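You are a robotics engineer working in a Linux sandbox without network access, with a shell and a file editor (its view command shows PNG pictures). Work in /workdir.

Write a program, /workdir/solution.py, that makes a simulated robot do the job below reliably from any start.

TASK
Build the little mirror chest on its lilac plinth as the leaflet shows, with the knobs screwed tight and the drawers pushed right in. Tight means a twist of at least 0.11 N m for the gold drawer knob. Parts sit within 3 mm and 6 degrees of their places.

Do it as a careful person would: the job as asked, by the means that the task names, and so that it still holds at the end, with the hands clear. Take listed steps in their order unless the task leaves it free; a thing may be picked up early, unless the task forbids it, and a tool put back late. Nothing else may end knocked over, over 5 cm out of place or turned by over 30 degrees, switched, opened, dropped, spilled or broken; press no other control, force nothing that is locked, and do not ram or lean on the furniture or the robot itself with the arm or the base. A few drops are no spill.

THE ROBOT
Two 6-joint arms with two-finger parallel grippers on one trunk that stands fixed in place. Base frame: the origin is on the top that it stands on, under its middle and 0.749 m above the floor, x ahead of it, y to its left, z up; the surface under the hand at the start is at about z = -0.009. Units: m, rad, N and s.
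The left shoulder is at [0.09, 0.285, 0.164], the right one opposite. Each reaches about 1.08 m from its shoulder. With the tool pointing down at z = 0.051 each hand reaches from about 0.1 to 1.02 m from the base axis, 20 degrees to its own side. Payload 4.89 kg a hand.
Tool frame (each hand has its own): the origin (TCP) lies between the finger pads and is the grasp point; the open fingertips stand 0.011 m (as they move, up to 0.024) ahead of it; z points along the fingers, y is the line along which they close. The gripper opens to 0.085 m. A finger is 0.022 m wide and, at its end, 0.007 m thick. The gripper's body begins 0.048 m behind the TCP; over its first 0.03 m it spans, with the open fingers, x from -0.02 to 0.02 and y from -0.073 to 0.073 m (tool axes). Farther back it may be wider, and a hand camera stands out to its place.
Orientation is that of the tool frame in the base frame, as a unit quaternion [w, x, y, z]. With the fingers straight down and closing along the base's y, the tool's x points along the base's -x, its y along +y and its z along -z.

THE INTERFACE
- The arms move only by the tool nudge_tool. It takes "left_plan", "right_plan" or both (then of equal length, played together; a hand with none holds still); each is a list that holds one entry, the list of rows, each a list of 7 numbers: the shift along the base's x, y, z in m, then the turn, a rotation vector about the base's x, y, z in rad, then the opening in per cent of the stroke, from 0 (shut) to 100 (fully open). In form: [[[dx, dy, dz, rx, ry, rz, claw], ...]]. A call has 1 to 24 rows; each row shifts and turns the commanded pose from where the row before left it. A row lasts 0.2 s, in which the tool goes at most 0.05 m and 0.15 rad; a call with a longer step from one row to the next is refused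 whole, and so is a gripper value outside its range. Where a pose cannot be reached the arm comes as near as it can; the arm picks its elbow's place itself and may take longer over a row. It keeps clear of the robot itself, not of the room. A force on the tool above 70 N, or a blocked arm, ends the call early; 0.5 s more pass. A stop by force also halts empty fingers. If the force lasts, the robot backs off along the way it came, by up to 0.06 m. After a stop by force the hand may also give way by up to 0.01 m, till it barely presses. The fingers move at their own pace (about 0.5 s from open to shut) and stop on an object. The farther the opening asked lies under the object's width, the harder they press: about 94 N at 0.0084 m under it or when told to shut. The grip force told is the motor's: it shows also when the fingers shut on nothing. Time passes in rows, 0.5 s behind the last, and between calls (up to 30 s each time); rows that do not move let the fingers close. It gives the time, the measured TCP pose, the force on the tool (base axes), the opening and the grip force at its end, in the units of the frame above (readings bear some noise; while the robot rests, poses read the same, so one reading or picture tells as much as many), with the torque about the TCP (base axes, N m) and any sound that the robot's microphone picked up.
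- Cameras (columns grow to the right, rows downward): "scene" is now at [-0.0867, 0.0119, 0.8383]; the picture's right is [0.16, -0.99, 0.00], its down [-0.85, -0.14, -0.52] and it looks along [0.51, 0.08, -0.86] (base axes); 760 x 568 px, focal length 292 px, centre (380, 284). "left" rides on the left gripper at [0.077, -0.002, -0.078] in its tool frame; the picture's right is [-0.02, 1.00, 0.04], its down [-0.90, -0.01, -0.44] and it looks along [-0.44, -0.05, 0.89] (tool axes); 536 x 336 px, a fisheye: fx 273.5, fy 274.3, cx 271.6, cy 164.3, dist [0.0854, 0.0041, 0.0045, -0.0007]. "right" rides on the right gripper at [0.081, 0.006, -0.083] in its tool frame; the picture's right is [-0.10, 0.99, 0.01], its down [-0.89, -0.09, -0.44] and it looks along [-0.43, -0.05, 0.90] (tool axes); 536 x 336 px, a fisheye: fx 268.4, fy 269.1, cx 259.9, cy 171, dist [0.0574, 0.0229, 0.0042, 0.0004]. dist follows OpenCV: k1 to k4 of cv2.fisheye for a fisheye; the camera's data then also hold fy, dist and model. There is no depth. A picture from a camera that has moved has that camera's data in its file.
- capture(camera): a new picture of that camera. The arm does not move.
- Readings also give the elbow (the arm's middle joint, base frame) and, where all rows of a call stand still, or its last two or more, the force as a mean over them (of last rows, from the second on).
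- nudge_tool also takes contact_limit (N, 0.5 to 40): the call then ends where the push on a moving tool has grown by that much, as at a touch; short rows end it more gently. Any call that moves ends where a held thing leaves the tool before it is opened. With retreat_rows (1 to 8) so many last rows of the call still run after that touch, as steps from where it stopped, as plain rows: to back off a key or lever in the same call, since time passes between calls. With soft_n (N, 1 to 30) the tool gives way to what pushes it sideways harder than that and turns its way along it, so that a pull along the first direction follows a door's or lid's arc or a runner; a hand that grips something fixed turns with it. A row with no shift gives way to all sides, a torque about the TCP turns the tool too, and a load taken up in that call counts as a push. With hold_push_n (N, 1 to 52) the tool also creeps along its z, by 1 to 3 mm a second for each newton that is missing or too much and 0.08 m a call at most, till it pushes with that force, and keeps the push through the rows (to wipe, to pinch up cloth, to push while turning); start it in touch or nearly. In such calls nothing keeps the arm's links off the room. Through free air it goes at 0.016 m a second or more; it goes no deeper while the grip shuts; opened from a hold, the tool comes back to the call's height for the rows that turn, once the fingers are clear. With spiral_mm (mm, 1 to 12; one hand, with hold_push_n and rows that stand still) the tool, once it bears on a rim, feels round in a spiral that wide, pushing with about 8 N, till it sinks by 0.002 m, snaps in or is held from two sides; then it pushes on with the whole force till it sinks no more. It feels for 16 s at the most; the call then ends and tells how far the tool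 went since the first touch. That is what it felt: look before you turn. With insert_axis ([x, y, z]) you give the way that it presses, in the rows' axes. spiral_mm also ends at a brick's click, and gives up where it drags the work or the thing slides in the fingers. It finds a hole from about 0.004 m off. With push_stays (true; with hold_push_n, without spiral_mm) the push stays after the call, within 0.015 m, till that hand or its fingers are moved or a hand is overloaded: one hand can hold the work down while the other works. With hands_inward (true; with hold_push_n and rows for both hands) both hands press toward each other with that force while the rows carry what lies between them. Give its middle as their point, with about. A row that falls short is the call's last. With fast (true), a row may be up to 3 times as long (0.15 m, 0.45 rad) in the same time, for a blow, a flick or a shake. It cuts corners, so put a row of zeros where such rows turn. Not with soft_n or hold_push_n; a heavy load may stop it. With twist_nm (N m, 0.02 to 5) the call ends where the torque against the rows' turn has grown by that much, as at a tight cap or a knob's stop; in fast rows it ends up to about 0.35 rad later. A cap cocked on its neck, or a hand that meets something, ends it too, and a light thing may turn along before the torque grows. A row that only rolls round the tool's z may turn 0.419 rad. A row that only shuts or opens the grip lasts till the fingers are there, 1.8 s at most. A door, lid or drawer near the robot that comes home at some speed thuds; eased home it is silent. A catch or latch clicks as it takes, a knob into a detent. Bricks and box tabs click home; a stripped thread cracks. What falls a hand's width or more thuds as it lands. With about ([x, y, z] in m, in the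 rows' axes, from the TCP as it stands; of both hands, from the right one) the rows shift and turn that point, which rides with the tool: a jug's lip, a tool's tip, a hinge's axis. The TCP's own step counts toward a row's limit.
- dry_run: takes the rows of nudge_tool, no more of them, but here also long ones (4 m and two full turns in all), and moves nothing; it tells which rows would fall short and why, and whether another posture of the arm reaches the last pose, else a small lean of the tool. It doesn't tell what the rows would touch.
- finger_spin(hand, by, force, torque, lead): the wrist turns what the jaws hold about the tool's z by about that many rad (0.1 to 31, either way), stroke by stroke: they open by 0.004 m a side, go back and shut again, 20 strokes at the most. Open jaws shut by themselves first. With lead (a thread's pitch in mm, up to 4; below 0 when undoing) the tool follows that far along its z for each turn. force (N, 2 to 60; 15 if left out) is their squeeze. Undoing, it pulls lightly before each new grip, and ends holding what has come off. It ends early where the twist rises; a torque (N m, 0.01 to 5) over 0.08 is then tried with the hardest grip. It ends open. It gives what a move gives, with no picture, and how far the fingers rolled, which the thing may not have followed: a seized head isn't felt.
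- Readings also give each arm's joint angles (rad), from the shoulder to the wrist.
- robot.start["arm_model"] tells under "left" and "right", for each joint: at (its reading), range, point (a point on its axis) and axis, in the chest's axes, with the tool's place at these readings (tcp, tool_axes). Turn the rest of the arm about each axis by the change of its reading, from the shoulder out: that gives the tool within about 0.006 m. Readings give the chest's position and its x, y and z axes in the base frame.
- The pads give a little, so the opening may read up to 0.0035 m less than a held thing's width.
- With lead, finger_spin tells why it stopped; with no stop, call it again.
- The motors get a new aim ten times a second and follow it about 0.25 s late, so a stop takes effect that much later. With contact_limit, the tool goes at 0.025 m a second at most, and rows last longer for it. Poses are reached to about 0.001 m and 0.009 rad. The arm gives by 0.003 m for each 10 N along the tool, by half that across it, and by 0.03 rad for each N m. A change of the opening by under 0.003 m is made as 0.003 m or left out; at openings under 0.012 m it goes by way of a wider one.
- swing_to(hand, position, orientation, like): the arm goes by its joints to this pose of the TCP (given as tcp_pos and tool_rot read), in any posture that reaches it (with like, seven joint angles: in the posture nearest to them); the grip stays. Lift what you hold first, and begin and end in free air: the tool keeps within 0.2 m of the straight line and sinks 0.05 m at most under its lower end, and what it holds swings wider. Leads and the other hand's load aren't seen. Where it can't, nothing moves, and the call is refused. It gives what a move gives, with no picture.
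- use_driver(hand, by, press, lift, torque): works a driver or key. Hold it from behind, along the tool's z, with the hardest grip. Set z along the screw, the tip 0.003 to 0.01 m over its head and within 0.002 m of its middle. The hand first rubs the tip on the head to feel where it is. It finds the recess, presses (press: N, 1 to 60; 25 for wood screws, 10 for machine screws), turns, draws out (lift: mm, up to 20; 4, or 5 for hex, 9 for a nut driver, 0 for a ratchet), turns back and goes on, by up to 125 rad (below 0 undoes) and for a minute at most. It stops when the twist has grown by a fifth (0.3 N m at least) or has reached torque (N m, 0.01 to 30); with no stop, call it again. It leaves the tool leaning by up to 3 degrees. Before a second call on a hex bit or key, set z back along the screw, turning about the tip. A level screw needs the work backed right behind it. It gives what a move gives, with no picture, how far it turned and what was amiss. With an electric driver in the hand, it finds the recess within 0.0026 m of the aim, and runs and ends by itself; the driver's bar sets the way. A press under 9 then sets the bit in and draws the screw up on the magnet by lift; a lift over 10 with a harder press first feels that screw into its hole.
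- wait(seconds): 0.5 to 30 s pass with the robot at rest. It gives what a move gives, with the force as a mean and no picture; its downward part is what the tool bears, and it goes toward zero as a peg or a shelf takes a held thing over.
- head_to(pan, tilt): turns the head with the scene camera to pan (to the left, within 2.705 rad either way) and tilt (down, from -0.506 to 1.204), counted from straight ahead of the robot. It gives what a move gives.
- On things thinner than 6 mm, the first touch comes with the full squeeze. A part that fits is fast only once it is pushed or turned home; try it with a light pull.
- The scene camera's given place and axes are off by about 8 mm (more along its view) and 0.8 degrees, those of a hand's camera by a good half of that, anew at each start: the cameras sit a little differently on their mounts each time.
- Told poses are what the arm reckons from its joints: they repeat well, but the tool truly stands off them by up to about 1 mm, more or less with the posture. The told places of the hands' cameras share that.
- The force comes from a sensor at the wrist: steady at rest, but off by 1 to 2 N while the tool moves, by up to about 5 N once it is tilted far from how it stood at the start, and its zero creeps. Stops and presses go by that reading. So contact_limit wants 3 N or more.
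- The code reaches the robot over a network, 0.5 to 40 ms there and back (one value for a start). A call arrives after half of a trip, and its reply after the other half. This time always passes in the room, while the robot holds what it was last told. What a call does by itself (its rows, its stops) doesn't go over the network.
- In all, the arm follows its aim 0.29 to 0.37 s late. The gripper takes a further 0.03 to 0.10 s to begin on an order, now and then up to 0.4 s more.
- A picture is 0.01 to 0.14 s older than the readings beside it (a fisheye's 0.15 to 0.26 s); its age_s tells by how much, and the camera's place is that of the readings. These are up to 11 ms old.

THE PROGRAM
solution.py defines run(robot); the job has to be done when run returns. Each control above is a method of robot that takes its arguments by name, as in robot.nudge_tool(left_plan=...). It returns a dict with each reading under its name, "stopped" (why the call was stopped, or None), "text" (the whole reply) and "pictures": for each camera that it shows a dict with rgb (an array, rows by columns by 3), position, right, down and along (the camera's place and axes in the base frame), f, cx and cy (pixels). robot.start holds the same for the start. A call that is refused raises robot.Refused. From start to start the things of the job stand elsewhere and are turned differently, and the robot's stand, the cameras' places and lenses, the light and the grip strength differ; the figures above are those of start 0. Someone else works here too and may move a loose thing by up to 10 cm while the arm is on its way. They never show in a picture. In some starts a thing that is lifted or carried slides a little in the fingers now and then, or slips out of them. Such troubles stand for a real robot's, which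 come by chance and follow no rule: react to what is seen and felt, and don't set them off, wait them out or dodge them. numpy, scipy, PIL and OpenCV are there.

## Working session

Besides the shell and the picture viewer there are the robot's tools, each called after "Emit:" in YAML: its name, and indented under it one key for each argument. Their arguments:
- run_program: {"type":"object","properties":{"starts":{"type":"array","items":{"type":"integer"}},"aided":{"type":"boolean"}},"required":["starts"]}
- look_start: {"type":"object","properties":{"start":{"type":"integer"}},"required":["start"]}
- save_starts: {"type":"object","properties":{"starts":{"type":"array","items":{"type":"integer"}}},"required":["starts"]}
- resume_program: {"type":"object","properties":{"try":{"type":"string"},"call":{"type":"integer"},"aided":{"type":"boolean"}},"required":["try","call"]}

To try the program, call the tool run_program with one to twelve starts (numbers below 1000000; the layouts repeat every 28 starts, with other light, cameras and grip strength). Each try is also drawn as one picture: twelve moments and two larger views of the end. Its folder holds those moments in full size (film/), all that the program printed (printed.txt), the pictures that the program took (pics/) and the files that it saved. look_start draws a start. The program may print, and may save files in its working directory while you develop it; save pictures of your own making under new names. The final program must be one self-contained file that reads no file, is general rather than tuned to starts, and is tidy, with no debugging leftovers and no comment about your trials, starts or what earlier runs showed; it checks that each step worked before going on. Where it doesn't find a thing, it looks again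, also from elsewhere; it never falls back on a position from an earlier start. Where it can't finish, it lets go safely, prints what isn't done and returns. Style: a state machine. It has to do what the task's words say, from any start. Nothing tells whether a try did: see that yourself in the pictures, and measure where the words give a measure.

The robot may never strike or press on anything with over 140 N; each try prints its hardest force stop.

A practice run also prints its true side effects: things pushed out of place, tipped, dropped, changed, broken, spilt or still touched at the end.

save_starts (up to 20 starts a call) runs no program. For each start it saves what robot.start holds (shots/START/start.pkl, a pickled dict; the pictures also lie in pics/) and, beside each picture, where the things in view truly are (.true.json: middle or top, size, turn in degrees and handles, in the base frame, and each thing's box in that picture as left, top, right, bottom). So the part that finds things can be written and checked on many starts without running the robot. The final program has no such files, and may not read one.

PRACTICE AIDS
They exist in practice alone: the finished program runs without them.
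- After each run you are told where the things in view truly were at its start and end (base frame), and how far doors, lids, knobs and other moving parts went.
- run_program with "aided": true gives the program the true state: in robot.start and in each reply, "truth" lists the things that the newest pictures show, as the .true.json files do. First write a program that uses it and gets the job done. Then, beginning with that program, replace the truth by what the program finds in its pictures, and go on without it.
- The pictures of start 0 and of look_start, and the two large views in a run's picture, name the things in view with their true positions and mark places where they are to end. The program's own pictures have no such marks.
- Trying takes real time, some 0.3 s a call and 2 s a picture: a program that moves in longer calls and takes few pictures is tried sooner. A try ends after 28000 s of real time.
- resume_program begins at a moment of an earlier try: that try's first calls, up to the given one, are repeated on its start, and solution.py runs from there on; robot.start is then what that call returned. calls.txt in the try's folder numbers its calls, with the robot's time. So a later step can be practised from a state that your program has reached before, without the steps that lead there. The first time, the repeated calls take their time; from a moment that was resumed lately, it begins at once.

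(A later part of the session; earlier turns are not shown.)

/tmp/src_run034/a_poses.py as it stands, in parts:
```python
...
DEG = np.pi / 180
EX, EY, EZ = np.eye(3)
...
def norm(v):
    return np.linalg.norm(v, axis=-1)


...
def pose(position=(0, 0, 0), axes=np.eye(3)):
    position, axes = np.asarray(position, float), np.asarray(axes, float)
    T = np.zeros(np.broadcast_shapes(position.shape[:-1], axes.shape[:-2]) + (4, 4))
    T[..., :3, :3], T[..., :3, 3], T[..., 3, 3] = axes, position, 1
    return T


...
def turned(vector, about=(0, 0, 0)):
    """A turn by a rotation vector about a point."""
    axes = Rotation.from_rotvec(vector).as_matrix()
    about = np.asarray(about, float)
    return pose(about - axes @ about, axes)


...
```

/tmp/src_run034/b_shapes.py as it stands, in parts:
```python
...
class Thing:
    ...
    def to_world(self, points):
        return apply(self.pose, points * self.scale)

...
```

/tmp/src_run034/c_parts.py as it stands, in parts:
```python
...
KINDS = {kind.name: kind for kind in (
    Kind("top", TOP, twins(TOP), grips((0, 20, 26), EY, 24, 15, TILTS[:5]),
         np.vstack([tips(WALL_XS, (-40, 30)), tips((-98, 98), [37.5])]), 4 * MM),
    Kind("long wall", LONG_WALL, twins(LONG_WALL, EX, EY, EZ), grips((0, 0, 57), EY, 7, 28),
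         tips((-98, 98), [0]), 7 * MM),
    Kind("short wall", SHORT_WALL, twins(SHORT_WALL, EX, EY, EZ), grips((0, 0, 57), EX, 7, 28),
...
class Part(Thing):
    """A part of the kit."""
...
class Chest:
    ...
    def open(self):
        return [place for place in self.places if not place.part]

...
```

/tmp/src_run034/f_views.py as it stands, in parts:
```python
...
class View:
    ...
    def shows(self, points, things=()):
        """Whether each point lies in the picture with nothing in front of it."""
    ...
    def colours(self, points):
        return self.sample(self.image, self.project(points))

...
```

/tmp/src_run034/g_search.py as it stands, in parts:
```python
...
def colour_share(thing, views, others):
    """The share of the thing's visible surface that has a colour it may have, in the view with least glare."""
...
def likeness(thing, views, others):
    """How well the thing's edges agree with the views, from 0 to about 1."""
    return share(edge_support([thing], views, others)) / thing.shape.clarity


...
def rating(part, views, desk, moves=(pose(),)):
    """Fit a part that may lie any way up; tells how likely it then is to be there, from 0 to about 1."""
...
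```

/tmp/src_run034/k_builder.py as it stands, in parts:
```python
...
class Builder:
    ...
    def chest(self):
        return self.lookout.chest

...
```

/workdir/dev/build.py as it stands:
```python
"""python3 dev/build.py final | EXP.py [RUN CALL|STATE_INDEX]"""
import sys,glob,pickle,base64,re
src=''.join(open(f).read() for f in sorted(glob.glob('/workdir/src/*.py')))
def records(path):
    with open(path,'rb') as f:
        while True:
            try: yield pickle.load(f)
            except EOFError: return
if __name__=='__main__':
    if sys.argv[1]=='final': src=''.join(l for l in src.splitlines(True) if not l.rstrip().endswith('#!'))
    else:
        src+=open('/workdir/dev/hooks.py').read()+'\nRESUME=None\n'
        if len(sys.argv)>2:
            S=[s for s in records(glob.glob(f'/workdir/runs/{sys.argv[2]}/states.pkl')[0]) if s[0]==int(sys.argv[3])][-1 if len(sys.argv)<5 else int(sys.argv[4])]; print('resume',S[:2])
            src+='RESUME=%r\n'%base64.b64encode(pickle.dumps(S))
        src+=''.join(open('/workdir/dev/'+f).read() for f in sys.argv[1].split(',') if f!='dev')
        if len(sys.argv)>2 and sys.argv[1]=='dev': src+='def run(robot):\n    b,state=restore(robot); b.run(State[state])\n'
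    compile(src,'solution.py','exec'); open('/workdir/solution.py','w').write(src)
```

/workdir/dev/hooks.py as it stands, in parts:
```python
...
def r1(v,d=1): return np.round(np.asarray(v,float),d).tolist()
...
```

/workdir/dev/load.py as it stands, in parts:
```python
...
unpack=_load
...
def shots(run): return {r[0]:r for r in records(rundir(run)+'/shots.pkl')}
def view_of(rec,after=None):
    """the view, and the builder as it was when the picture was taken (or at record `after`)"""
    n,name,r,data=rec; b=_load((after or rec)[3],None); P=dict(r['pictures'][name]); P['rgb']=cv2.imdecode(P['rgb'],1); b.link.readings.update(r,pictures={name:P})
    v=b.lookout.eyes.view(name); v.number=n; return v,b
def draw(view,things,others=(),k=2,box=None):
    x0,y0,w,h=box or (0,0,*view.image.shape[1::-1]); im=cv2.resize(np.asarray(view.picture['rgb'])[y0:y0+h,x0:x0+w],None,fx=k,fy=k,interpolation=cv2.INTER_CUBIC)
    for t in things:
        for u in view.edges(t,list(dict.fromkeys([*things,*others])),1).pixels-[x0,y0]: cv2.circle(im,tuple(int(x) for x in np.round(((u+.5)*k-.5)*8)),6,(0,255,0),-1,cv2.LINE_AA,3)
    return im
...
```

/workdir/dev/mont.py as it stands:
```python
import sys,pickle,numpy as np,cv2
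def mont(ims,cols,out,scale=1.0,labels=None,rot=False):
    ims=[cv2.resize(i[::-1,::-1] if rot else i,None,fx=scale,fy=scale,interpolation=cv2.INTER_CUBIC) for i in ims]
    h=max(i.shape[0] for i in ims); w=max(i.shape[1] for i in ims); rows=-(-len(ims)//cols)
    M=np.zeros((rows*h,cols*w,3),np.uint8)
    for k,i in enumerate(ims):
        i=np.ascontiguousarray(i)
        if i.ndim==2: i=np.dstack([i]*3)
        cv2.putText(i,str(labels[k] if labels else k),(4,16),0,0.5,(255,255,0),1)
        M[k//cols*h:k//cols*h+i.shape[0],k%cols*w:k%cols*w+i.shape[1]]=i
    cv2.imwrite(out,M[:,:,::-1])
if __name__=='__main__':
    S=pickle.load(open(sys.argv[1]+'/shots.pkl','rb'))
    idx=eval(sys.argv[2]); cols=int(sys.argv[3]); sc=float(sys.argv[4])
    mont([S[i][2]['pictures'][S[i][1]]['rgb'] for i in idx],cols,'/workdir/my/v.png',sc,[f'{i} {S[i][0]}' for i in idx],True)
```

```bash
cd /workdir && cat src/g_search.py
```

```text
# ------------------------------------------------------------------ finding things

def blueness(colours):
    """How much bluer than red colours are. The kit, but for its knobs, is bluer than the desk."""
    return np.log((colours[..., 2] + 0.004) / (colours[..., 0] + 0.004))


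def is_lilac(colours):
    red, green, blue = np.moveaxis(np.log(colours + 0.004), -1, 0)
    return (red + blue - 2 * green > 0.45) & (blue - green > 0.25)


def level_grid(low, high, height, cell):
    x, y = np.meshgrid(np.arange(low[0], high[0], cell), np.arange(low[1], high[1], cell), indexing="ij")
    return np.stack([x, y, np.full(x.shape, height)], -1)


def find_room(view, height):
    """The room's corner and the leaflet on its stand, from where the desk's wood ends."""
    cell = 4 * MM
    grid = level_grid((-0.1, -0.7), (1.0, 0.95), height, cell)
    tone = ndimage.gaussian_filter(blueness(view.colours(grid)), 1)
    wood = np.median(tone[norm(grid[..., :2] - [0.25, 0]) < 0.3])
    slope = np.stack([*np.gradient(tone), 0 * tone], -1)
    rim = (norm(slope) > 0.04) & (ndimage.minimum_filter(tone, 7) < wood + 0.4)
    rim[rim] = view.shows(grid[rim])
    beyond = np.roll(ndimage.minimum_filter1d(tone, 25, 0), -15, 0)
    slope[..., 0] *= (beyond > np.roll(tone, 2, 0) + 0.1) | (slope[..., 0] < slope[..., 1])
    points, slope = grid[rim], slope[rim] / (norm(slope[rim])[:, None] + 0.05)

    def border(angle, near, far, share):
        """The strength and the distance of the outermost strong border across that direction."""
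        way = heading(angle)
        votes, steps = np.histogram(points @ way, np.arange(near, far, cell), weights=(slope @ way).clip(0) ** 4)
        votes = ndimage.gaussian_filter1d(votes, 1)
        k = np.flatnonzero((votes >= share * votes.max()) & (votes == ndimage.maximum_filter1d(votes, 15)))[-1]
        return votes[k], steps[k] + cell / 2

    angles = np.arange(-16, 16, 0.4) * DEG
    walls = np.array([[border(angle + turn, 0.45, 1.0, 0.35) for turn in (0, np.pi / 2)] for angle in angles])
    k = walls[..., 0].sum(1).argmax()
    feet = np.array([border(angle, walls[k, 0, 1] - 0.32, walls[k, 0, 1] - 0.12, 1) for angle in angles])
    j = feet[:, 0].argmax()
    if min(*walls[k, :, 0], feet[j, 0]) < 8:
        raise Trouble("the desk's edges were not seen")
    corner = Thing(CORNER, turned(angles[k] * EZ) @ pose((*walls[k, :, 1], height)))
    return corner, find_leaflet(view, turned(angles[j] * EZ) @ pose((feet[j, 1], 0, height)))


def find_leaflet(view, foot):
    """The leaflet that leans back from the y axis of the given frame."""
    face = foot @ turned(EY * LEAFLET_LEAN)
    grid = level_grid((0.01, -0.5), (0.11, 0.5), 0, 4 * MM)[..., ::-1]
    colours = view.colours(apply(face, grid))
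    tone = np.where(is_lilac(colours), np.percentile(blueness(colours), 20), blueness(colours))
    steps = ndimage.gaussian_filter1d(np.percentile(tone, 70, 0), 1.5, order=1)
    ys = grid[0, :, 1] / MM
    scores = np.outer(steps.clip(0), -steps) * (np.abs(ys - ys[:, None] - 430) < 70)
    right, left = ys[list(np.unravel_index(scores.argmax(), scores.shape))]
    return Thing(Shape([box("wall", (-13, 200), (right - 8, left + 8), (-20, 0.8 * (left - right)))], None), face)


def outline_map(views, grid, order):
    """How the colour changes across a level grid, as complex numbers of up to unit length.

    With order 1 they point to the bluer side. With order 2 any change counts, and their angle is
    doubled, so that its sign does not matter.
    """
    coarse = grid[2::5, 2::5]
    field, total = np.zeros(grid.shape[:2], complex), 0.3
    for view in views:
        rays = coarse - view.eye
        weight = view.shows(coarse.reshape(-1, 3)).reshape(rays.shape[:2]) * unit(rays)[..., 2] ** 2 / norm(rays)
        weight = cv2.resize(ndimage.minimum_filter(weight, 3), grid.shape[1::-1])
        total = total + weight
        for part in ndimage.find_objects((weight > 0).astype(int)):
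            colours = view.colours(grid[part])
            layers = blueness(colours)[..., None] if order == 1 else np.log(colours + 0.004)
            along_x, along_y = np.gradient(layers, axis=(0, 1))
            slope = ((along_x + 1j * along_y) ** order).mean(2)
            field[part] += weight[part] * slope / (np.abs(slope) + 0.08 ** order)
    return field / total


def likely_spots(views, half, height, region, order=1, is_round=False):
    """How much the outline of a level face with these half sizes stands out, and where; best first."""
    cell = np.clip(half.min() / 8, 1.8 * MM, 3.5 * MM)
    reach = cell * (round(norm(half) / cell) + 3)
    grid = level_grid(region[0] - reach, region[1] + reach, height, cell)
    field = outline_map(views, grid, order).astype(np.complex64)
    patch = level_grid([-reach] * 2, [reach + cell / 2] * 2, 0, cell)
    yaws = np.arange(0, np.pi, np.pi if is_round else min(3 * cell / norm(half), 0.3) / order)
    scores = []
    for yaw in yaws:
        own = np.abs(apply(turned(-yaw * EZ), patch)[..., :2])
        depth = (half[0] - norm(own) if is_round else (half - own).min(2)) / cell
        along_x, along_y = np.gradient(depth)
        rim = (along_x + 1j * along_y) ** order * np.exp(-0.5 * order * depth ** 2)
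        rim /= np.abs(rim).sum()
        scores.append(cv2.filter2D(field.real, -1, rim.real) + cv2.filter2D(field.imag, -1, rim.imag))
    best, yaw = np.max(scores, 0), yaws[np.argmax(scores, 0)]
    peaks = np.argwhere((best == ndimage.maximum_filter(best, round(half.min() / cell) + 5)) & (best > 0.12))
    return [(best[i, j], pose(grid[i, j]) @ turned(yaw[i, j] * EZ)) for i, j in peaks[np.argsort(-best[tuple(peaks.T)])]]


def seen_share(thing, view, others):
    points = thing.to_world(thing.shape.edge_points[::7])
    return view.shows(points, [other for other in others if other is not thing]).mean()


def best_views(thing, views, others, count=3):
    merits = [seen_share(thing, view, others) / norm(view.eye - thing.middle) for view in views]
    return [views[k] for k in np.argsort(merits)[::-1][:count] if merits[k] >= 0.4 * max(merits)]


def colour_share(thing, views, others):
    """The share of the thing's visible surface that has a colour it may have, in the view with least glare."""
    points, names, shares = thing.to_world(thing.shape.face_points), thing.shape.face_colours, [0]
    for view in views:
        colours = view.colours(points)
        lilac, blue = is_lilac(colours), blueness(colours)
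        fitting = np.select([np.isin(names, ("lilac", "pink")), names == "gold", names == "white", names == "mirror"],
                            [lilac, blue < -0.5, ~lilac & (blue > -0.8), True], ~lilac)
        shares.append(share(fitting[view.shows(points, dict.fromkeys([thing, *others]))]))
    return max(shares)


def likeness(thing, views, others):
    """How well the thing's edges agree with the views, from 0 to about 1."""
    return share(edge_support([thing], views, others)) / thing.shape.clarity


def groove_support(post, view, others):
    """How surely the view shows both lips of a post's groove; in between if it can't tell."""
    edges = view.edges(post, others, 2)
    x, y, _ = post.to_own(edges.points).T / MM
    lips = [on_edge(edges)[np.hypot(x - 8, y - side) < 1.2] for side in (-3.1, 3.1)]
    ahead, aside, _ = post.to_own(view.eye)
    return min(map(np.mean, lips)) if min(map(len, lips)) > 8 and ahead > abs(aside) else 0.4


def around(point, reach):
    """The square region of the desk around a point."""
    return point[:2] + np.array([[-reach], [reach]])


def overlaps(thing, others, depth, beneath=False):
    """Whether the thing, or if asked the room beneath it, reaches that deep into one of the others."""
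    points = thing.to_world(np.vstack([thing.shape.face_points[::5], thing.shape.middles[0]]))
    if beneath:
        points = np.vstack([points * [1, 1, share] for share in (1, 0.6, 0.2)])
    return any(other.gap(points, 0.1).min() < -depth or other.shape is thing.shape and norm(other.middle - thing.middle) < 6 * MM
               for other in others if other is not thing)


def guesses(models, views, desk, region, order=1):
    """Copies of a group of things, set where the outline of the first one's main block shows, with a score for each.

    The models lie square to the axes, as they would on a desk at height zero.
    """
    first = models[0].shape.solids[0]
    corners = models[0].to_world(np.array([first.low, first.high]))
    lid, half = np.r_[corners.mean(0)[:2], corners[:, 2].max()], np.ptp(corners, axis=0)[:2] / 2
    is_round = first.round and np.isclose(*half)
    for score, spot in likely_spots(views, half, desk.height + lid[2], region, 2 if is_round else order, is_round)[:60]:
        things = [model.placed(spot @ pose(-lid) @ model.pose) for model in models]
        if not overlaps(things[0], desk.things, 3 * MM) and not overlaps(things[0], desk.fixtures, 25 * MM):
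            yield score, things


def pin_down(things, views, others, slacks=(slack(8, 8, 1),)):
    """Fit a group of things every way round that has a like outline; tells how well they then agree with the views."""
    first, near = things[0], best_views(things[0], views, others)
    sides = np.sort(first.shape.halves[0][np.abs(first.pose[2, :3]) < 0.7])
    moves = spins(first.to_world(first.shape.middles[0]), 4 if sides[-1] < 1.4 * sides[0] else 2)
    seen = locate(things, near, others, slacks, moves=moves)
    return seen / first.shape.clarity * colour_share(first, near, [*things, *others])


def sightings(models, views, desk, region, tries, freedom=slack(8, 8, 1)):
    """Some guesses where a group of things stands, fitted and scored; best first."""
    found = [(pin_down(things, views, desk.things, [freedom]), things[0])
             for _, things in itertools.islice(guesses(models, views, desk, region), tries)]
    return sorted(found, key=lambda pair: -pair[0])


class EdgeField:
    """The edges in the space above a region that could be those of a missing part.

    Each cell holds a matrix A, such that d A d tells how well an edge along d agrees with the views there.
    """

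    CELL = 2.5 * MM

    def __init__(self, model, views, desk, region):
        self.model, self.desk = model, desk
        heights = desk.height + np.arange(0, 0.14, self.CELL)
        self.grid = np.stack([level_grid(*region, height, self.CELL) for height in heights], 2)
        agreement, coloured = (sum(each) / len(views) for each in zip(*map(self.evidence, views)))
        self.cells = agreement * coloured[..., None, None] ** 2
        for thing in desk.things + desk.fixtures:
            self.blank(thing, 2 * MM if thing in desk.things else 8 * MM)

    def blank(self, thing, margin):
        self.cells *= ((thing.gap(self.grid, 0.02) - margin) / (5 * MM)).clip(0, 1)[..., None, None]

    def evidence(self, view):
        """One view's share of the matrices, and where it shows a colour that the part may have."""
        blue, light = blueness(view.image), view.image.mean(2)
        coloured = ((blue > np.percentile(blue, 25) + 0.4) & (light > 0.6 * np.median(light))
                    & (is_lilac(view.image) == (self.model.shape.colours[0] == "lilac")))
        explained, known = np.zeros_like(coloured), self.desk.things
        explained[tuple(np.rint(gather_edges(known, [view], known, 1).pixels).astype(int).T[::-1])] = True
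        layers = np.dstack([cv2.GaussianBlur(np.log(view.image + 0.004), None, 0.8),
                            ~ndimage.maximum_filter(explained, 5, mode="constant", cval=True),
                            ndimage.maximum_filter(ndimage.minimum_filter(coloured, 3), 9)])
        samples = view.sample(layers, view.project(self.grid))
        slopes = np.stack(np.gradient(samples[..., :3], axis=(0, 1, 2)), -1)
        rays = unit(self.grid - view.eye).astype(np.float32)[..., None]
        strength = (slopes ** 2).sum((-1, -2), keepdims=True)
        agreement = strength * (np.eye(3, dtype=np.float32) - rays * rays.swapaxes(-1, -2)) - 2 * slopes.swapaxes(-1, -2) @ slopes
        return agreement * samples[..., 3:].prod(-1)[..., None, None] / (strength + 0.02), samples[..., 4]

    def scores(self, poses, points, ways):
        """How well these points and directions of a thing's edges agree with the views, for each of its poses."""
        points, ways = apply(poses, points), ways @ poses[:, :3, :3].swapaxes(1, 2)
        index = np.rint((points - self.grid[0, 0, 0]) / self.CELL).astype(int)
        inside = index.clip(0, np.array(self.grid.shape[:3]) - 1)
        agreement = np.einsum("pni,pnij,pnj->pn", ways, self.cells[tuple(np.moveaxis(inside, 2, 0))], ways)
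        sunk = (self.desk.height - self.CELL - points[..., 2].min(1)).clip(0)
        return (agreement * (index == inside).all(2) / (1 - 0.65 * ways[..., 2] ** 2)).mean(1) - 20 * sunk

    def guesses(self, count):
        """Copies of a part in the poses that agree best. Its edges are laid at random along strong
        ones, and the best of these poses are improved by small steps and by quarter turns.
        The next call looks elsewhere."""
        chance, model, shape = self.desk.chance, self.model, self.model.shape
        centre = pose(shape.middles[0] * model.scale)
        points, ways = shape.edge_points * model.scale - centre[:3, 3], shape.edge_ways
        strong = np.argsort((self.cells ** 2).sum((-1, -2)), None)[-4000:]
        directions = np.linalg.eigh(self.cells.reshape(-1, 3, 3)[strong])[1][..., 2]
        seeds, own = chance.integers(len(strong), size=60000), chance.integers(len(points), size=60000)
        poses = (facing(self.grid.reshape(-1, 3)[strong[seeds]], chance.normal(size=(len(seeds), 3)), directions[seeds])
                 @ inverse(facing(points, shape.edge_faces[:, 0], ways * chance.choice((-1, 1), (len(ways), 1))))[own])
        few = chance.permutation(len(points))[:120]
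        poses = poses[np.argsort(-self.scores(poses, points[few[:40]], ways[few[:40]]))]
        for kept, step in ((400, 3), (200, 2), (100, 0), (100, 2), (100, 1), (100, 0), (100, 1), (100, 0.6)):
            steps = chance.normal(size=(24, 6)) * step * MM / np.repeat([1.5, shape.radius], 3)
            trials = poses[:kept, None] @ np.array([pose(), *(moved(steps) if step else QUARTER_TURNS)])
            scores = self.scores(trials.reshape(-1, 4, 4), points[few], ways[few]).reshape(kept, -1)
            poses = trials[np.arange(kept), scores.argmax(1)][np.argsort(-scores.max(1))]
        found = []
        for where in poses @ inverse(centre):
            if all(np.dot((200, 5), apart(where, other.pose @ model.twins)).min() > 1.5 for other in found):
                found.append(model.placed(where))
        self.blank(found[0], 6 * MM)
        return found[:count]


def tumbled_guesses(model, views, desk, region):
    """Copies of a part, any way up, where the views of a small region suggest one."""
    if model.shape is not KNOB and np.ptp(region, axis=0).max() < 0.4:
        field = EdgeField(model, views, desk, region)
        for _ in range(4):
            yield from field.guesses(4)


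def resting_guesses(model, views, desk, region):
    """Copies of a part that lie on one of their faces, on the desk or on top of other things."""
    ranked = sorted(((score * colour_share(part, views, desk.things), part)
                     for rest in model.rests for rise in (0, 8, 16, 28, 42, 58, 72)
                     for score, (part,) in itertools.islice(
                         guesses([model.placed(pose(EZ * rise * MM) @ rest)], views, desk, region, 2), 5)
                     if rise == 0 or overlaps(part, desk.things, -8 * MM)), key=lambda pair: -pair[0])
    for _, part in ranked[:14]:
        pin_down([part], views, desk.things, [slack(6, 8, 6, 14)])
        yield part


def rating(part, views, desk, moves=(pose(),)):
    """Fit a part that may lie any way up; tells how likely it then is to be there, from 0 to about 1."""
    locate([part], views, desk.things, [slack(2, 2, 2, 2), slack(5, 12, 5, 15)], moves=moves, enough=0.85)
    core = part.to_world(0.8 * part.shape.face_points + 0.2 * part.shape.middles[0])
    if np.any([thing.gap(core, 0.01) < 0 for thing in desk.without(part).things + desk.fixtures], 0).mean() > 0.15:
        return 0.0
    shown = min(1, max(seen_share(part, view, desk.things) for view in views) / 0.8)
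    return likeness(part, views, desk.things) * colour_share(part, views, desk.things) * shown


def fallen_sightings(model, views, desk, region):
    """Some guesses where a part has fallen, fitted and rated; best first."""
    found = []
    for part in itertools.chain(*(source(model, views, desk, region) for source in (tumbled_guesses, resting_guesses))):
        found.append((rating(part, views, desk), part))
        if found[-1][0] > 0.72:
            break
    return sorted(found, key=lambda pair: -pair[0])
```

```bash
cd /workdir && cat src/f_views.py
```

```text
# ------------------------------------------------------------------ pictures and edge fitting

Edges = namedtuple("Edges", "points pixels normals gains swells contrast")


class Camera:
    """The corrections to what the robot tells about one of its cameras."""

    DOUBT = np.array([5 * MM, 5 * MM, 8 * MM] + [0.7 * DEG] * 3 + [0.007, 0.005, 2, 2])

    def __init__(self):
        self.correct(np.zeros(10))

    def correct(self, values):
        self.mount, (self.zoom, self.bulge), self.slip = moved(values[:6]), values[6:8], values[8:]


class View:
    """One picture, with the hands (things), arms (spheres) and held part that stood in its way."""

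    SAMPLES_PER_PIXEL, GAMMA = 2, 2.2

    def __init__(self, picture, camera, hands, spheres):
        self.picture, self.camera, self.hands, self.spheres, self.held = picture, camera, hands, spheres, {}
        self.image = (np.asarray(picture["rgb"], np.float32) / 255) ** self.GAMMA
        self.told = facing(picture["position"], picture["down"], picture["along"])

    @property
    def pose(self):
        return self.told @ self.camera.mount

    @property
    def eye(self):
        return self.pose[:3, 3]

    def project(self, points):
        data, camera, where = self.picture, self.camera, self.pose
        own = (points - where[:3, 3]) @ where[:3, :3]
        angle = np.minimum(np.arctan2(norm(own[..., :2]), own[..., 2]), 1.5)
        if data.get("dist") is None:
            radius = np.tan(angle)
        else:
            radius = angle * np.polyval([*data["dist"][::-1], 1], angle ** 2)
        radius = (radius + camera.bulge * angle ** 3) * (1 + camera.zoom)
        focal = [data["f"], data.get("fy", data["f"])]
        return unit(own[..., :2]) * radius[..., None] * focal + [data["cx"], data["cy"]] + camera.slip - 0.5

    def shows(self, points, things=()):
        """Whether each point lies in the picture with nothing in front of it."""
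        pixels, eye = self.project(points), self.eye
        shown = ((pixels > 3) & (pixels < np.array(self.image.shape[1::-1]) - 4)).all(1)
        rays, centres = points[shown] - eye, self.spheres - eye
        depths = unit(rays) @ centres.T
        crossed = (dot(centres, centres) - depths ** 2 < np.tile(Linkage.RADII, 2) ** 2)
        shown[shown] = ~(crossed & (depths > 0) & (depths < norm(rays)[:, None])).any(1)
        for thing in [*things, *self.hands]:
            if shown.any():
                shown[shown] = ~self.held.get(thing, thing).hides(eye, points[shown])
        return shown

    @staticmethod
    def sample(image, pixels, smooth=cv2.INTER_LINEAR):
        if not len(pixels):
            return np.zeros(pixels.shape[:-1] + image.shape[2:])
        flat = pixels.reshape(len(pixels), -1, 2).astype(np.float32)
        values = cv2.remap(image, flat, None, smooth, borderMode=cv2.BORDER_REPLICATE)
        return values.reshape(pixels.shape[:-1] + image.shape[2:])

    def colours(self, points):
        return self.sample(self.image, self.project(points))

    def edges(self, thing, others, reach):
        """The visible edge points of a thing, and the contrast on a line of pixels across each.

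        gains tell by how many pixels along that line a point moves for a shift in space, swells
        by how many it does if the thing looks thicker all round.
        """
        points, outside, ways, out = thing.shape.outline(thing.to_own(self.eye))
        shown = self.shows(thing.to_world(outside), [thing, *(other for other in others if other is not thing)])
        points, ways = thing.to_world(points[shown]), ways[shown] @ thing.pose[:3, :3].T
        pixels = self.project(points)
        slopes = (self.project(points[:, None] + 1e-5 * np.eye(3)) - pixels[:, None]) / 1e-5
        along = unit(np.einsum("nij,ni->nj", slopes, ways))
        normals = along[:, ::-1] * [-1, 1]
        k = self.SAMPLES_PER_PIXEL
        offsets = np.arange(-reach * k - 1, reach * k + 2) / k
        grid = (pixels[:, None, None] + offsets[:, None, None] * normals[:, None, None]
                + np.arange(-2, 3)[:, None] * along[:, None, None])
        profile = self.sample(self.image, grid, cv2.INTER_CUBIC).mean(2)
        level = ndimage.maximum_filter1d(profile.mean(2), 6 * k + 1)[:, 1:-1].clip(0.003)
        contrast = norm(profile[:, 2:] - profile[:, :-2]) / (0.025 * np.sqrt(level) + 0.08 * level)
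        gains = np.einsum("nij,nj->ni", slopes, normals)
        swells = np.sign(dot(gains, out[shown] @ thing.pose[:3, :3].T)) * norm(gains)
        return Edges(points, pixels, normals, gains, swells, contrast)


def nearest_peaks(contrast):
    """For each line of contrast: the offset in pixels of the likeliest edge, and a weight for it."""
    before, middle, after = contrast[:, :-2], contrast[:, 1:-1], contrast[:, 2:]
    peak = (middle >= before) & (middle > after)
    half = (middle.shape[1] - 1) / 2
    offsets = np.arange(-half, half + 1) + peak * (after - before) / np.maximum(4 * middle - 2 * (after + before), 1e-9)
    merit = peak * middle / (middle + 1) * np.exp(-1.4 * (offsets / (half + 1)) ** 2)
    best = (np.arange(len(merit)), merit.argmax(1))
    strength = (middle * peak)[best]
    return offsets[best] / View.SAMPLES_PER_PIXEL, strength ** 2 / (strength ** 2 + 1)


def gather_edges(things, views, others, reach):
    if not views:
        raise Trouble("no camera could be brought into place")
    others = list(dict.fromkeys([*things, *others]))
    return Edges(*map(np.concatenate, zip(*(view.edges(thing, others, reach) for view in views for thing in things))))


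def on_edge(edges):
    offsets, weights = nearest_peaks(edges.contrast)
    return weights * (np.abs(offsets) < np.maximum(0.8, 0.5 * MM * norm(edges.gains)))


def edge_support(things, views, others):
    """For each visible edge point, how surely the views show an edge there."""
    return on_edge(gather_edges(things, views, others, 2))


def best_step(gains, contrast):
    """Search the steps that stay within the unit box for the one that puts most points on edges."""
    rng = np.random.default_rng(0)
    some = rng.permutation(len(gains))[:300]
    gains, merit = gains[some] * View.SAMPLES_PER_PIXEL, contrast[some] / (contrast[some] + 1.5)
    steps = rng.uniform(-1, 1, (5000, 6)) * rng.uniform(0.3, 1.3, (5000, 1)).clip(0, 1)
    pixel = 1 / np.maximum(np.sqrt((gains ** 2).mean(0)), 8)
    for blur, kept in ((3, 60), (2, 20), (1, 6), (0.5, 1)):
        columns = np.rint(steps @ gains.T + merit.shape[1] // 2).astype(int).clip(0, merit.shape[1] - 1)
        scores = ndimage.gaussian_filter1d(merit, blur)[np.arange(len(merit)), columns].mean(1)
        best = steps[np.argsort(0.01 * dot(steps, steps) - scores)[:kept]]
        steps = np.vstack([best, np.repeat(best, 900 // kept, 0) + rng.normal(size=(900, 6)) * blur * pixel * 0.7])
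    return best[0]


def fit(things, views, others, slack, frame=None):
    """Move the things as one till their edges lie on those in the views; gives their edge support.

    slack is how far they may shift and turn along the axes of the frame (level, at the first
    one's middle, if left out).
    """
    frame = pose(things[0].middle) if frame is None else frame
    starts, state = [thing.pose for thing in things], np.zeros(7)

    def measure(reach):
        shifted = frame @ moved(state[:6] * slack)
        for thing, start in zip(things, starts):
            thing.pose = shifted @ inverse(frame) @ start
        edges = gather_edges(things, views, others, reach)
        levers = np.cross(edges.points - shifted[:3, 3], edges.gains)
        gains = np.c_[edges.gains @ frame[:3, :3], levers @ frame[:3, :3]] * slack
        return np.c_[gains, edges.swells * MM], edges

    gains, _ = measure(1)
    if len(gains) < 12:
        return np.zeros(0)
    reach = min(45, round(np.abs(gains[:, :6]).sum(1).max()) + 2)
    if reach > 4:
        gains, edges = measure(reach)
        state[:6] = best_step(gains[:, :6], edges.contrast)
    for reach in (3, 2, 2):
        gains, edges = measure(reach)
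        offsets, weights = nearest_peaks(edges.contrast)
        step = np.zeros(7)
        for width in reach * np.array([1, 0.5, 0.35, 0.3]):
            weighted = gains.T * weights / (1 + ((offsets - gains @ step) / width) ** 2) ** 2
            step = np.linalg.solve(weighted @ gains + 6 * np.eye(7), weighted @ offsets - 6 * state)
        state[:6] += step[:6]
    return on_edge(measure(2)[1])


def share(support):
    return float(support.sum() / max(len(support), 12))


def locate(things, views, others, slacks, frame=None, moves=(pose(),), enough=0.74):
    """Fit the things after each of the moves, with ever more slack till enough of their edges are seen.

    They are left where they explain most edges. Tells the share of their edges that was seen there.
    """
    start, results = things[0].pose, []
    for k, freedom in enumerate(slacks):
        for move in moves:
            move_all(things, move @ start @ inverse(things[0].pose))
            support = fit(things, views, others, freedom, frame)
            results.append(((support - 0.45 - 0.03 * k).sum(), share(support), things[0].pose))
        _, seen, best = max(results, key=lambda result: result[0])
        if seen > enough:
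            break
    move_all(things, best @ inverse(things[0].pose))
    return seen


def spins(point, count):
    """Evenly spread turns about the upright through a point."""
    return [turned(EZ * 2 * np.pi * k / count, point) for k in range(count)]


def slack(shift, turn, rise=0.5, lean=0.15):
    """The slack (mm, degrees) of something that stands on a level surface."""
    return np.array([shift, shift, rise, 0, 0, 0]) * MM + np.array([0, 0, 0, lean, lean, turn]) * DEG


def calibrate(plinth, views):
    """Adjust the cameras and the plinth's pose and scale till all views agree about the plinth.

    Tells the error that is left in each view, in pixels.
    """
    cameras = list(dict.fromkeys(view.camera for view in views))
    start, scale = plinth.pose, plinth.scale
    doubt = np.r_[slack(30, 10, 15, 0.05), 0.05, np.tile(np.r_[Camera.DOUBT, slack(0.5, 0.1, 0.5, 0.1)], len(cameras))]

    def adopt(state):
        """Apply the state; gives the plinth as each camera's arm reckons it."""
        values = state * doubt
        plinth.pose, plinth.scale = start @ moved(values[:6]), scale * (1 + values[6])
        seen = {}
        for camera, own in zip(cameras, values[7:].reshape(-1, 16)):
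            camera.correct(own[:10])
            seen[camera] = Thing(PLINTH, plinth.pose @ moved(own[10:]), plinth.scale)
        return seen

    def sighting(view, freedom):
        alone = Thing(PLINTH, plinth.pose, plinth.scale)
        fit([alone], [view], (), freedom, facing(alone.middle, view.pose[:3, 1], alone.middle - view.eye))
        edges = view.edges(alone, (), 2)
        offsets, weights = nearest_peaks(edges.contrast)
        targets = edges.pixels + offsets[:, None] * edges.normals
        return alone.to_own(edges.points), targets, edges.normals, weights / (1 + (offsets / 0.6) ** 2)

    def misses(state):
        seen = adopt(state)
        return [dot(view.project(seen[view.camera].to_world(points)) - targets, normals)
                for view, (points, targets, normals, _) in zip(views, sightings)]

    state = np.zeros(len(doubt))
    for freedom, widths in ((slack(16, 4, 20, 1), (20, 5, 2, 1)), (slack(2, 0.5, 3, 0.5), (1, 0.7, 0.7))):
        sightings = [sighting(view, freedom) for view in views]
        weights = np.concatenate([weights for *_, weights in sightings])
        for width in widths:
            now = np.concatenate(misses(state))
            gains = np.array([np.concatenate(misses(state + 1e-4 * e)) - now for e in np.eye(len(state))]) / 1e-4
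            weighted = gains * weights / (1 + (now / width) ** 2) ** 2
            state -= np.linalg.solve(weighted @ gains.T + np.eye(len(state)), weighted @ now + state)
        errors = [np.median(np.abs(miss)) if len(miss) else 0.0 for miss in misses(state)]
    return np.array(errors)


class Eyes:
    """The scene camera and the two hand cameras."""

    def __init__(self, link, arms):
        self.link, self.arms = link, arms
        self.cameras = {name: Camera() for name in (*SIDES, "scene")}
        self.mounts = {arm: inverse(arm.tool) @ self.view(arm.side).told for arm in arms}

    def view(self, name):
        hands = [Thing(Shape(finger_solids(arm.width), None), arm.tool) if arm.side == name
                 else hand_at(arm.tool, arm.width) for arm in self.arms]
        spheres = np.vstack([arm.spheres for arm in self.arms])
        return View(self.link.readings["pictures"][name], self.cameras[name], hands, spheres)

    def look(self, name):
        self.link.call("wait", seconds=0.5)
        self.link.call("capture", camera=name)
        return self.view(name)

    def aiming(self, arm, point, distance, roll, tilt=0, lean=0, right=0, down=0):
        """The tool pose in which the hand's camera sees the point so far right of and below its
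        axis. The tool is rolled, and tilted toward lean, from the arm's bearing (all in degrees)."""
        x, y = (point - arm.linkage.base)[:2]
        roll, lean = np.arctan2(y, x) + arm.linkage.mirror[1] * np.array([roll, lean]) * DEG
        tool = facing((0, 0, 0), heading(roll + np.pi / 2), -np.cos(tilt * DEG) * EZ - np.sin(tilt * DEG) * heading(lean))
        ray = unit([np.tan(right * DEG), np.tan(down * DEG), 1])
        return pose(point - apply(tool @ self.mounts[arm], distance * ray)) @ tool
```

```bash
cd /workdir && cat > /tmp/t1.py <<'E'
exec(open('/workdir/dev/load.py').read().split("if __name__")[0])
S=shots('034_start46'); ks=[k for k in S if 87<k<=102]; print(ks)
V=[view_of(S[k]) for k in ks]; b=V[-1][1]; views=[v for v,_ in V]
top=Part(KINDS['top'],pose((.496,.2755,b.desk.height))@turned(EZ*-91*DEG),b.chest.scale)
print(rating(top,views,b.desk), likeness(top,views,b.desk.things), colour_share(top,views,b.desk.things))
for v in views:
    p=top.to_world(top.shape.face_points); c=v.colours(p)[v.shows(p,[top])]
    r,g,bl=np.log(c+.004).T
    print(r1(np.median(c,0),2), r1(np.percentile(r+bl-2*g,[10,50,90]),2), r1(np.percentile(bl-g,[10,50,90]),2))
mont([draw(v,[top],k=1) for v in views],3,'my/v.png',1,ks,False)
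E
python3 /tmp/t1.py
```

```text
[90, 93, 96, 99, 102]
0.4346764854175581 0.8555048704147339 0.5080935251798561
[0.17, 0.22, 0.45] [0.39, 0.42, 0.49] [0.63, 0.68, 0.74]
[0.18, 0.24, 0.48] [0.27, 0.4, 0.51] [0.53, 0.66, 0.77]
[0.18, 0.24, 0.48] [0.37, 0.42, 0.54] [0.62, 0.69, 0.78]
[0.15, 0.2, 0.41] [0.4, 0.45, 0.6] [0.64, 0.7, 0.82]
[0.19, 0.24, 0.48] [0.38, 0.43, 0.49] [0.63, 0.67, 0.74]
```

View /workdir/my/v.png

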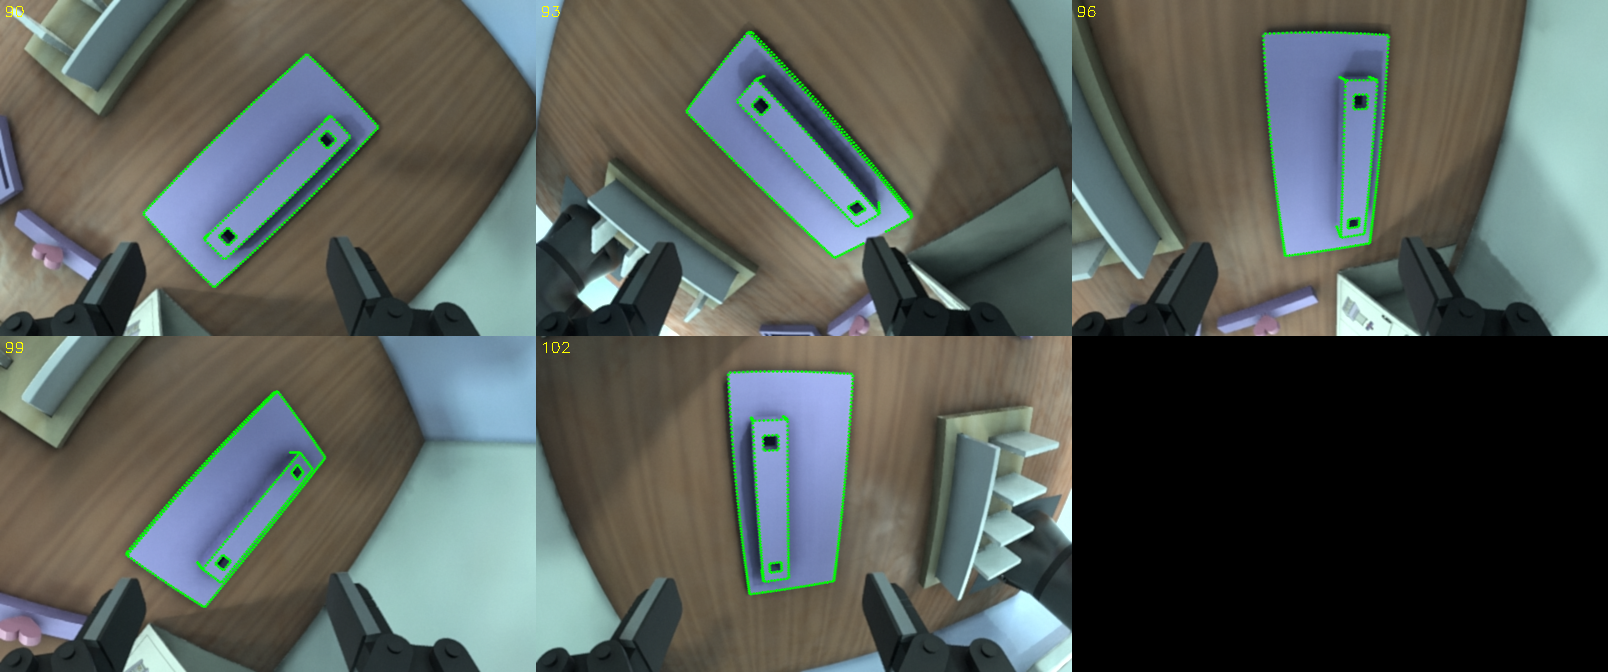

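```bash
cd /workdir && cat > /tmp/t2.py <<'E'
exec(open('/workdir/dev/load.py').read().split("if __name__")[0])
import pickle
out={}
for d in sorted(glob.glob('runs/03[014]_*')):
    run=d.split('/')[1]
    try:
        st=[s for s in records(d+'/states.pkl') if s[1]=='CHOOSE'][0]; b=unpack(st[2],None)
    except Exception as e: print(run,'skip'); continue
    if not b.chest: continue
    R={}
    for rec in records(d+'/shots.pkl'):
        if rec[0]>st[0]: break
        if rec[1]=='scene': continue
        v,_=view_of(rec); v.camera=b.lookout.eyes.cameras[rec[1]]
        R.setdefault((rec[1],'all'),[]).append(v.image[::8,::8].reshape(-1,3))
        for t in b.desk.things:
            p=t.to_world(t.shape.face_points); s=v.shows(p,b.desk.things); c=v.colours(p)
            if norm(v.eye-t.middle)>.42: continue
            for n in set(t.shape.face_colours): R.setdefault((rec[1],n),[]).append(c[s&(t.shape.face_colours==n)])
    out[run]={k:np.vstack(v) for k,v in R.items()}
pickle.dump(out,open('/tmp/cols.pkl','wb'))
E
time python3 /tmp/t2.py; cat > /tmp/t3.py <<'E'
import pickle,numpy as np
O=pickle.load(open('/tmp/cols.pkl','rb'))
for run,R in O.items():
    s=run[-7:]
    for side in('left','right'):
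        s+=' |'
        for n,q in(('lilac',20),('lilac',50),('pink',50),('white',50),('white',85),('all',50),('gold',50)):
            c=R.get((side,n))
            if c is None or not len(c): s+='   -  '; continue
            r,g,b=np.log(c+.004).T; s+=' %5.2f'%np.percentile(r+b-2*g,q)
        s+=' ;'
        for n,q in(('lilac',50),('white',50),('all',40),('gold',50)):
            c=R.get((side,n))
            if c is None or not len(c): s+='   -  '; continue
            r,g,b=np.log(c+.004).T; s+=' %5.2f'%np.percentile(b-r,q)
    print(s)
E
python3 /tmp/t3.py
```

```text
start10 |  0.74  0.81  1.19 -0.02  0.07 -0.19 -0.57 ;  0.57 -0.01 -1.16 -1.74 |  1.25  1.35  1.67  0.39  0.50  0.11 -0.60 ;  0.77  0.10 -1.09 -1.85
start14 |  0.74  0.85  1.13  0.03  0.09  0.46 -0.37 ;  0.51  0.14 -0.60 -1.38 |  1.03  1.12  1.45  0.17  0.26  0.60 -0.52 ;  0.51  0.11 -0.84 -1.88
start15 |  0.81  0.88  1.33 -0.08  0.01  0.46 -0.59 ;  1.05  0.49 -0.51 -1.29 |  0.75  0.80  1.15  0.00  0.09  0.49 -0.37 ;  0.64  0.13 -0.68 -1.39
start16 |  0.72  0.80  1.31 -0.05  0.03 -0.10 -0.54 ;  0.65  0.24 -1.03 -1.55 |  0.55  0.67  1.14 -0.24 -0.12 -0.47 -1.15 ;  0.94  0.43 -0.89 -1.52
start17 |  0.67  0.75  1.10 -0.11 -0.04 -0.03 -0.89 ;  0.73  0.32 -0.73 -1.50 |  0.49  0.54  0.89 -0.28 -0.20 -0.16 -1.03 ;  0.66  0.31 -0.75 -1.60
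start18 |  0.83  0.89  1.13 -0.03  0.02 -0.03 -0.83 ;  0.82  0.36 -0.81 -1.61 |  0.98  1.05  1.31  0.19  0.29  0.14 -0.61 ;  0.82  0.44 -0.76 -1.50
start19 |  0.44  0.55  0.93 -0.39 -0.30 -0.37 -1.17 ;  0.86  0.38 -0.76 -1.62 |  0.83  0.93  1.24 -0.01  0.10 -0.01 -0.78 ;  1.01  0.43 -0.52 -1.50
start20 |  0.99  1.07  1.39  0.08  0.16  0.07 -0.78 ;  0.66  0.08 -0.88 -2.06 |  0.64  0.71  1.10 -0.21 -0.13 -0.25 -1.09 ;  0.75  0.21 -0.84 -1.98
start21 |  0.47  0.56  0.96 -0.41 -0.32 -0.40 -0.76 ;  1.23  0.82 -0.54 -0.87 |  0.81  0.87  1.16 -0.20 -0.10 -0.28 -1.15 ;  1.02  0.56 -0.82 -1.70
start24 |  0.89  0.97  1.23 -0.03  0.02  0.25 -0.55 ;  1.11  0.67 -0.42 -1.48 |  1.08  1.15  1.30  0.22  0.30  0.39 -0.51 ;  0.76  0.39 -0.62 -1.57
start50 |  1.10  1.25  1.61  0.34  0.44  0.36 -0.26 ;  0.81  0.33 -0.79 -1.62 |  1.14  1.21  1.49  0.20  0.31  0.08 -0.72 ;  0.75  0.29 -0.99 -2.00
_start9 |  0.85  0.94  1.42  0.07  0.12  0.33 -0.59 ;  0.79  0.41 -0.54 -1.42 |  0.68  0.79  1.16 -0.09  0.00  0.14 -0.90 ;  0.76  0.36 -0.57 -1.63
start10 |  0.74  0.81  1.18 -0.02  0.06 -0.18 -0.57 ;  0.57 -0.01 -1.16 -1.74 |  1.24  1.35  1.67  0.39  0.51  0.14 -0.61 ;  0.77  0.10 -1.07 -1.84
start15 |  0.81  0.88  1.32 -0.08  0.00  0.46 -0.62 ;  1.05  0.48 -0.52 -1.32 |  0.75  0.80  1.16  0.00  0.08  0.49 -0.37 ;  0.64  0.13 -0.67 -1.39
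start17 |  0.67  0.75  1.10 -0.11 -0.04 -0.03 -0.94 ;  0.73  0.32 -0.74 -1.51 |  0.49  0.54  0.89 -0.28 -0.20 -0.16 -1.02 ;  0.66  0.31 -0.75 -1.61
start18 |  0.83  0.89  1.13 -0.03  0.02 -0.03 -0.81 ;  0.82  0.36 -0.81 -1.60 |  0.98  1.05  1.31  0.18  0.28  0.14 -0.62 ;  0.83  0.44 -0.75 -1.51
_start2 |  0.84  0.92  1.26  0.06  0.13  0.13 -0.73 ;  0.81  0.45 -0.73 -1.48 |  0.95  1.02  1.40  0.16  0.25  0.21 -0.58 ;  0.69  0.33 -0.96 -1.76
start20 |  1.00  1.08  1.39  0.08  0.16  0.07 -0.78 ;  0.67  0.08 -0.88 -2.06 |  0.63  0.70  1.05 -0.22 -0.13 -0.25 -1.09 ;  0.74  0.19 -0.83 -1.97
start25 |  0.84  1.13  1.46  0.30  0.40  0.84 -0.11 ;  0.59  0.16 -0.94 -1.25 |  0.22  0.89  1.65  0.06  0.21  0.76 -0.34 ;  0.22  0.00 -1.15 -1.93
start26 |  0.87  0.99  1.26  0.10  0.20  0.09 -0.52 ;  0.75  0.34 -0.96 -1.70 |  0.92  1.02  1.27  0.20  0.30  0.14 -0.54 ;  0.67  0.24 -0.97 -1.74
start27 |  0.65  0.75  1.00 -0.23 -0.17 -0.31 -1.04 ;  0.89  0.44 -0.79 -1.64 |  0.64  0.70  1.12 -0.17 -0.07 -0.13 -0.73 ;  0.86  0.36 -0.89 -1.55
start35 |  0.50  0.63  1.03 -0.22 -0.13  0.38 -0.70 ;  0.89  0.34 -0.67 -1.56 |  0.51  0.59  1.07 -0.17 -0.06  0.35 -0.55 ;  0.78  0.27 -0.57 -1.37
_start5 |  0.86  0.95  1.20  0.11  0.16  0.05 -0.73 ;  1.00  0.55 -0.71 -1.43 |  0.55  0.72  1.01  0.01  0.05 -0.08 -0.82 ;  0.75  0.33 -0.73 -1.55
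start50 |  1.09  1.26  1.58  0.35  0.43  0.35 -0.26 ;  0.82  0.34 -0.64 -1.63 |  1.13  1.21  1.49  0.20  0.30  0.09 -0.75 ;  0.75  0.29 -1.09 -2.02
start28 |  0.66  0.72  1.01 -0.11 -0.04 -0.04 -0.52 ;  0.78  0.40 -0.88 -1.33 |  0.71  0.78  1.02 -0.14 -0.06 -0.19 -0.96 ;  0.95  0.51 -0.81 -1.62
start29 |  0.52  0.61  0.88 -0.21 -0.15  0.30 -0.46 ;  0.74  0.36 -0.73 -1.25 |  0.42  0.52  0.72 -0.32 -0.21  0.05 -0.92 ;  0.72  0.38 -0.77 -1.59
start30 |  0.41  0.46  0.89 -0.45 -0.34 -0.45 -1.44 ;  1.08  0.63 -0.73 -1.35 |  0.77  0.82  1.36 -0.01  0.09  0.05 -0.80 ;  0.70  0.22 -1.00 -1.70
start31 |  0.75  0.89  1.24  0.07  0.14 -0.01 -0.67 ;  0.95  0.42 -0.81 -1.44 |  0.74  0.99  1.28  0.26  0.34  0.15 -0.57 ;  0.86  0.40 -0.66 -1.34
start36 |  1.03  1.12  1.54  0.22  0.29  0.48 -0.33 ;  0.82  0.38 -0.55 -1.34 |  0.64  0.74  1.07 -0.21 -0.10  0.07 -0.75 ;  0.82  0.33 -0.56 -1.42
start37 |  0.01  0.66  0.72  0.09  0.20  0.49 -0.28 ;  0.25  0.33 -0.49 -1.22 |  0.56  0.86  0.96 -0.00  0.10  0.56 -0.55 ;  0.26  0.03 -0.89 -1.91
start42 |  0.74  0.82  1.16 -0.07 -0.01 -0.05 -1.04 ;  0.63  0.23 -1.31 -1.97 |  0.72  0.79  1.12 -0.03  0.05  0.02 -0.91 ;  0.45  0.11 -1.24 -2.00
start43 |  0.94  1.02  1.41  0.29  0.37  0.24 -0.27 ;  0.61  0.14 -0.77 -1.42 |  0.41  0.46  0.86 -0.20 -0.04 -0.31 -0.85 ;  0.73  0.21 -0.66 -1.31
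start46 |  0.30  0.36  0.73 -0.44 -0.35 -0.17 -0.88 ;  0.71  0.39 -0.59 -1.43 |  0.46  0.53  0.84 -0.40 -0.28 -0.16 -0.95 ;  0.77  0.42 -0.74 -1.73
start47 |  0.57  0.62  0.88 -0.29 -0.20  0.10 -0.81 ;  0.88  0.49 -0.50 -1.20 |  0.53  0.60  0.83 -0.27 -0.13  0.06 -0.84 ;  0.87  0.37 -0.54 -1.31
start49 |  0.64  0.77  0.92 -0.15 -0.03 -0.07 -0.76 ;  0.87  0.27 -0.65 -1.41 |  0.71  0.80  0.93 -0.11 -0.01 -0.18 -0.95 ;  0.22 -0.00 -1.09 -1.92
start54 |  0.69  0.78  1.17 -0.08  0.00  0.31 -0.71 ;  0.87  0.53 -0.57 -1.38 |  0.67  0.74  1.08 -0.11 -0.01  0.35 -0.59 ;  0.87  0.49 -0.58 -1.39
real	1m1.912s
user	0m58.244s
sys	0m1.345s
```

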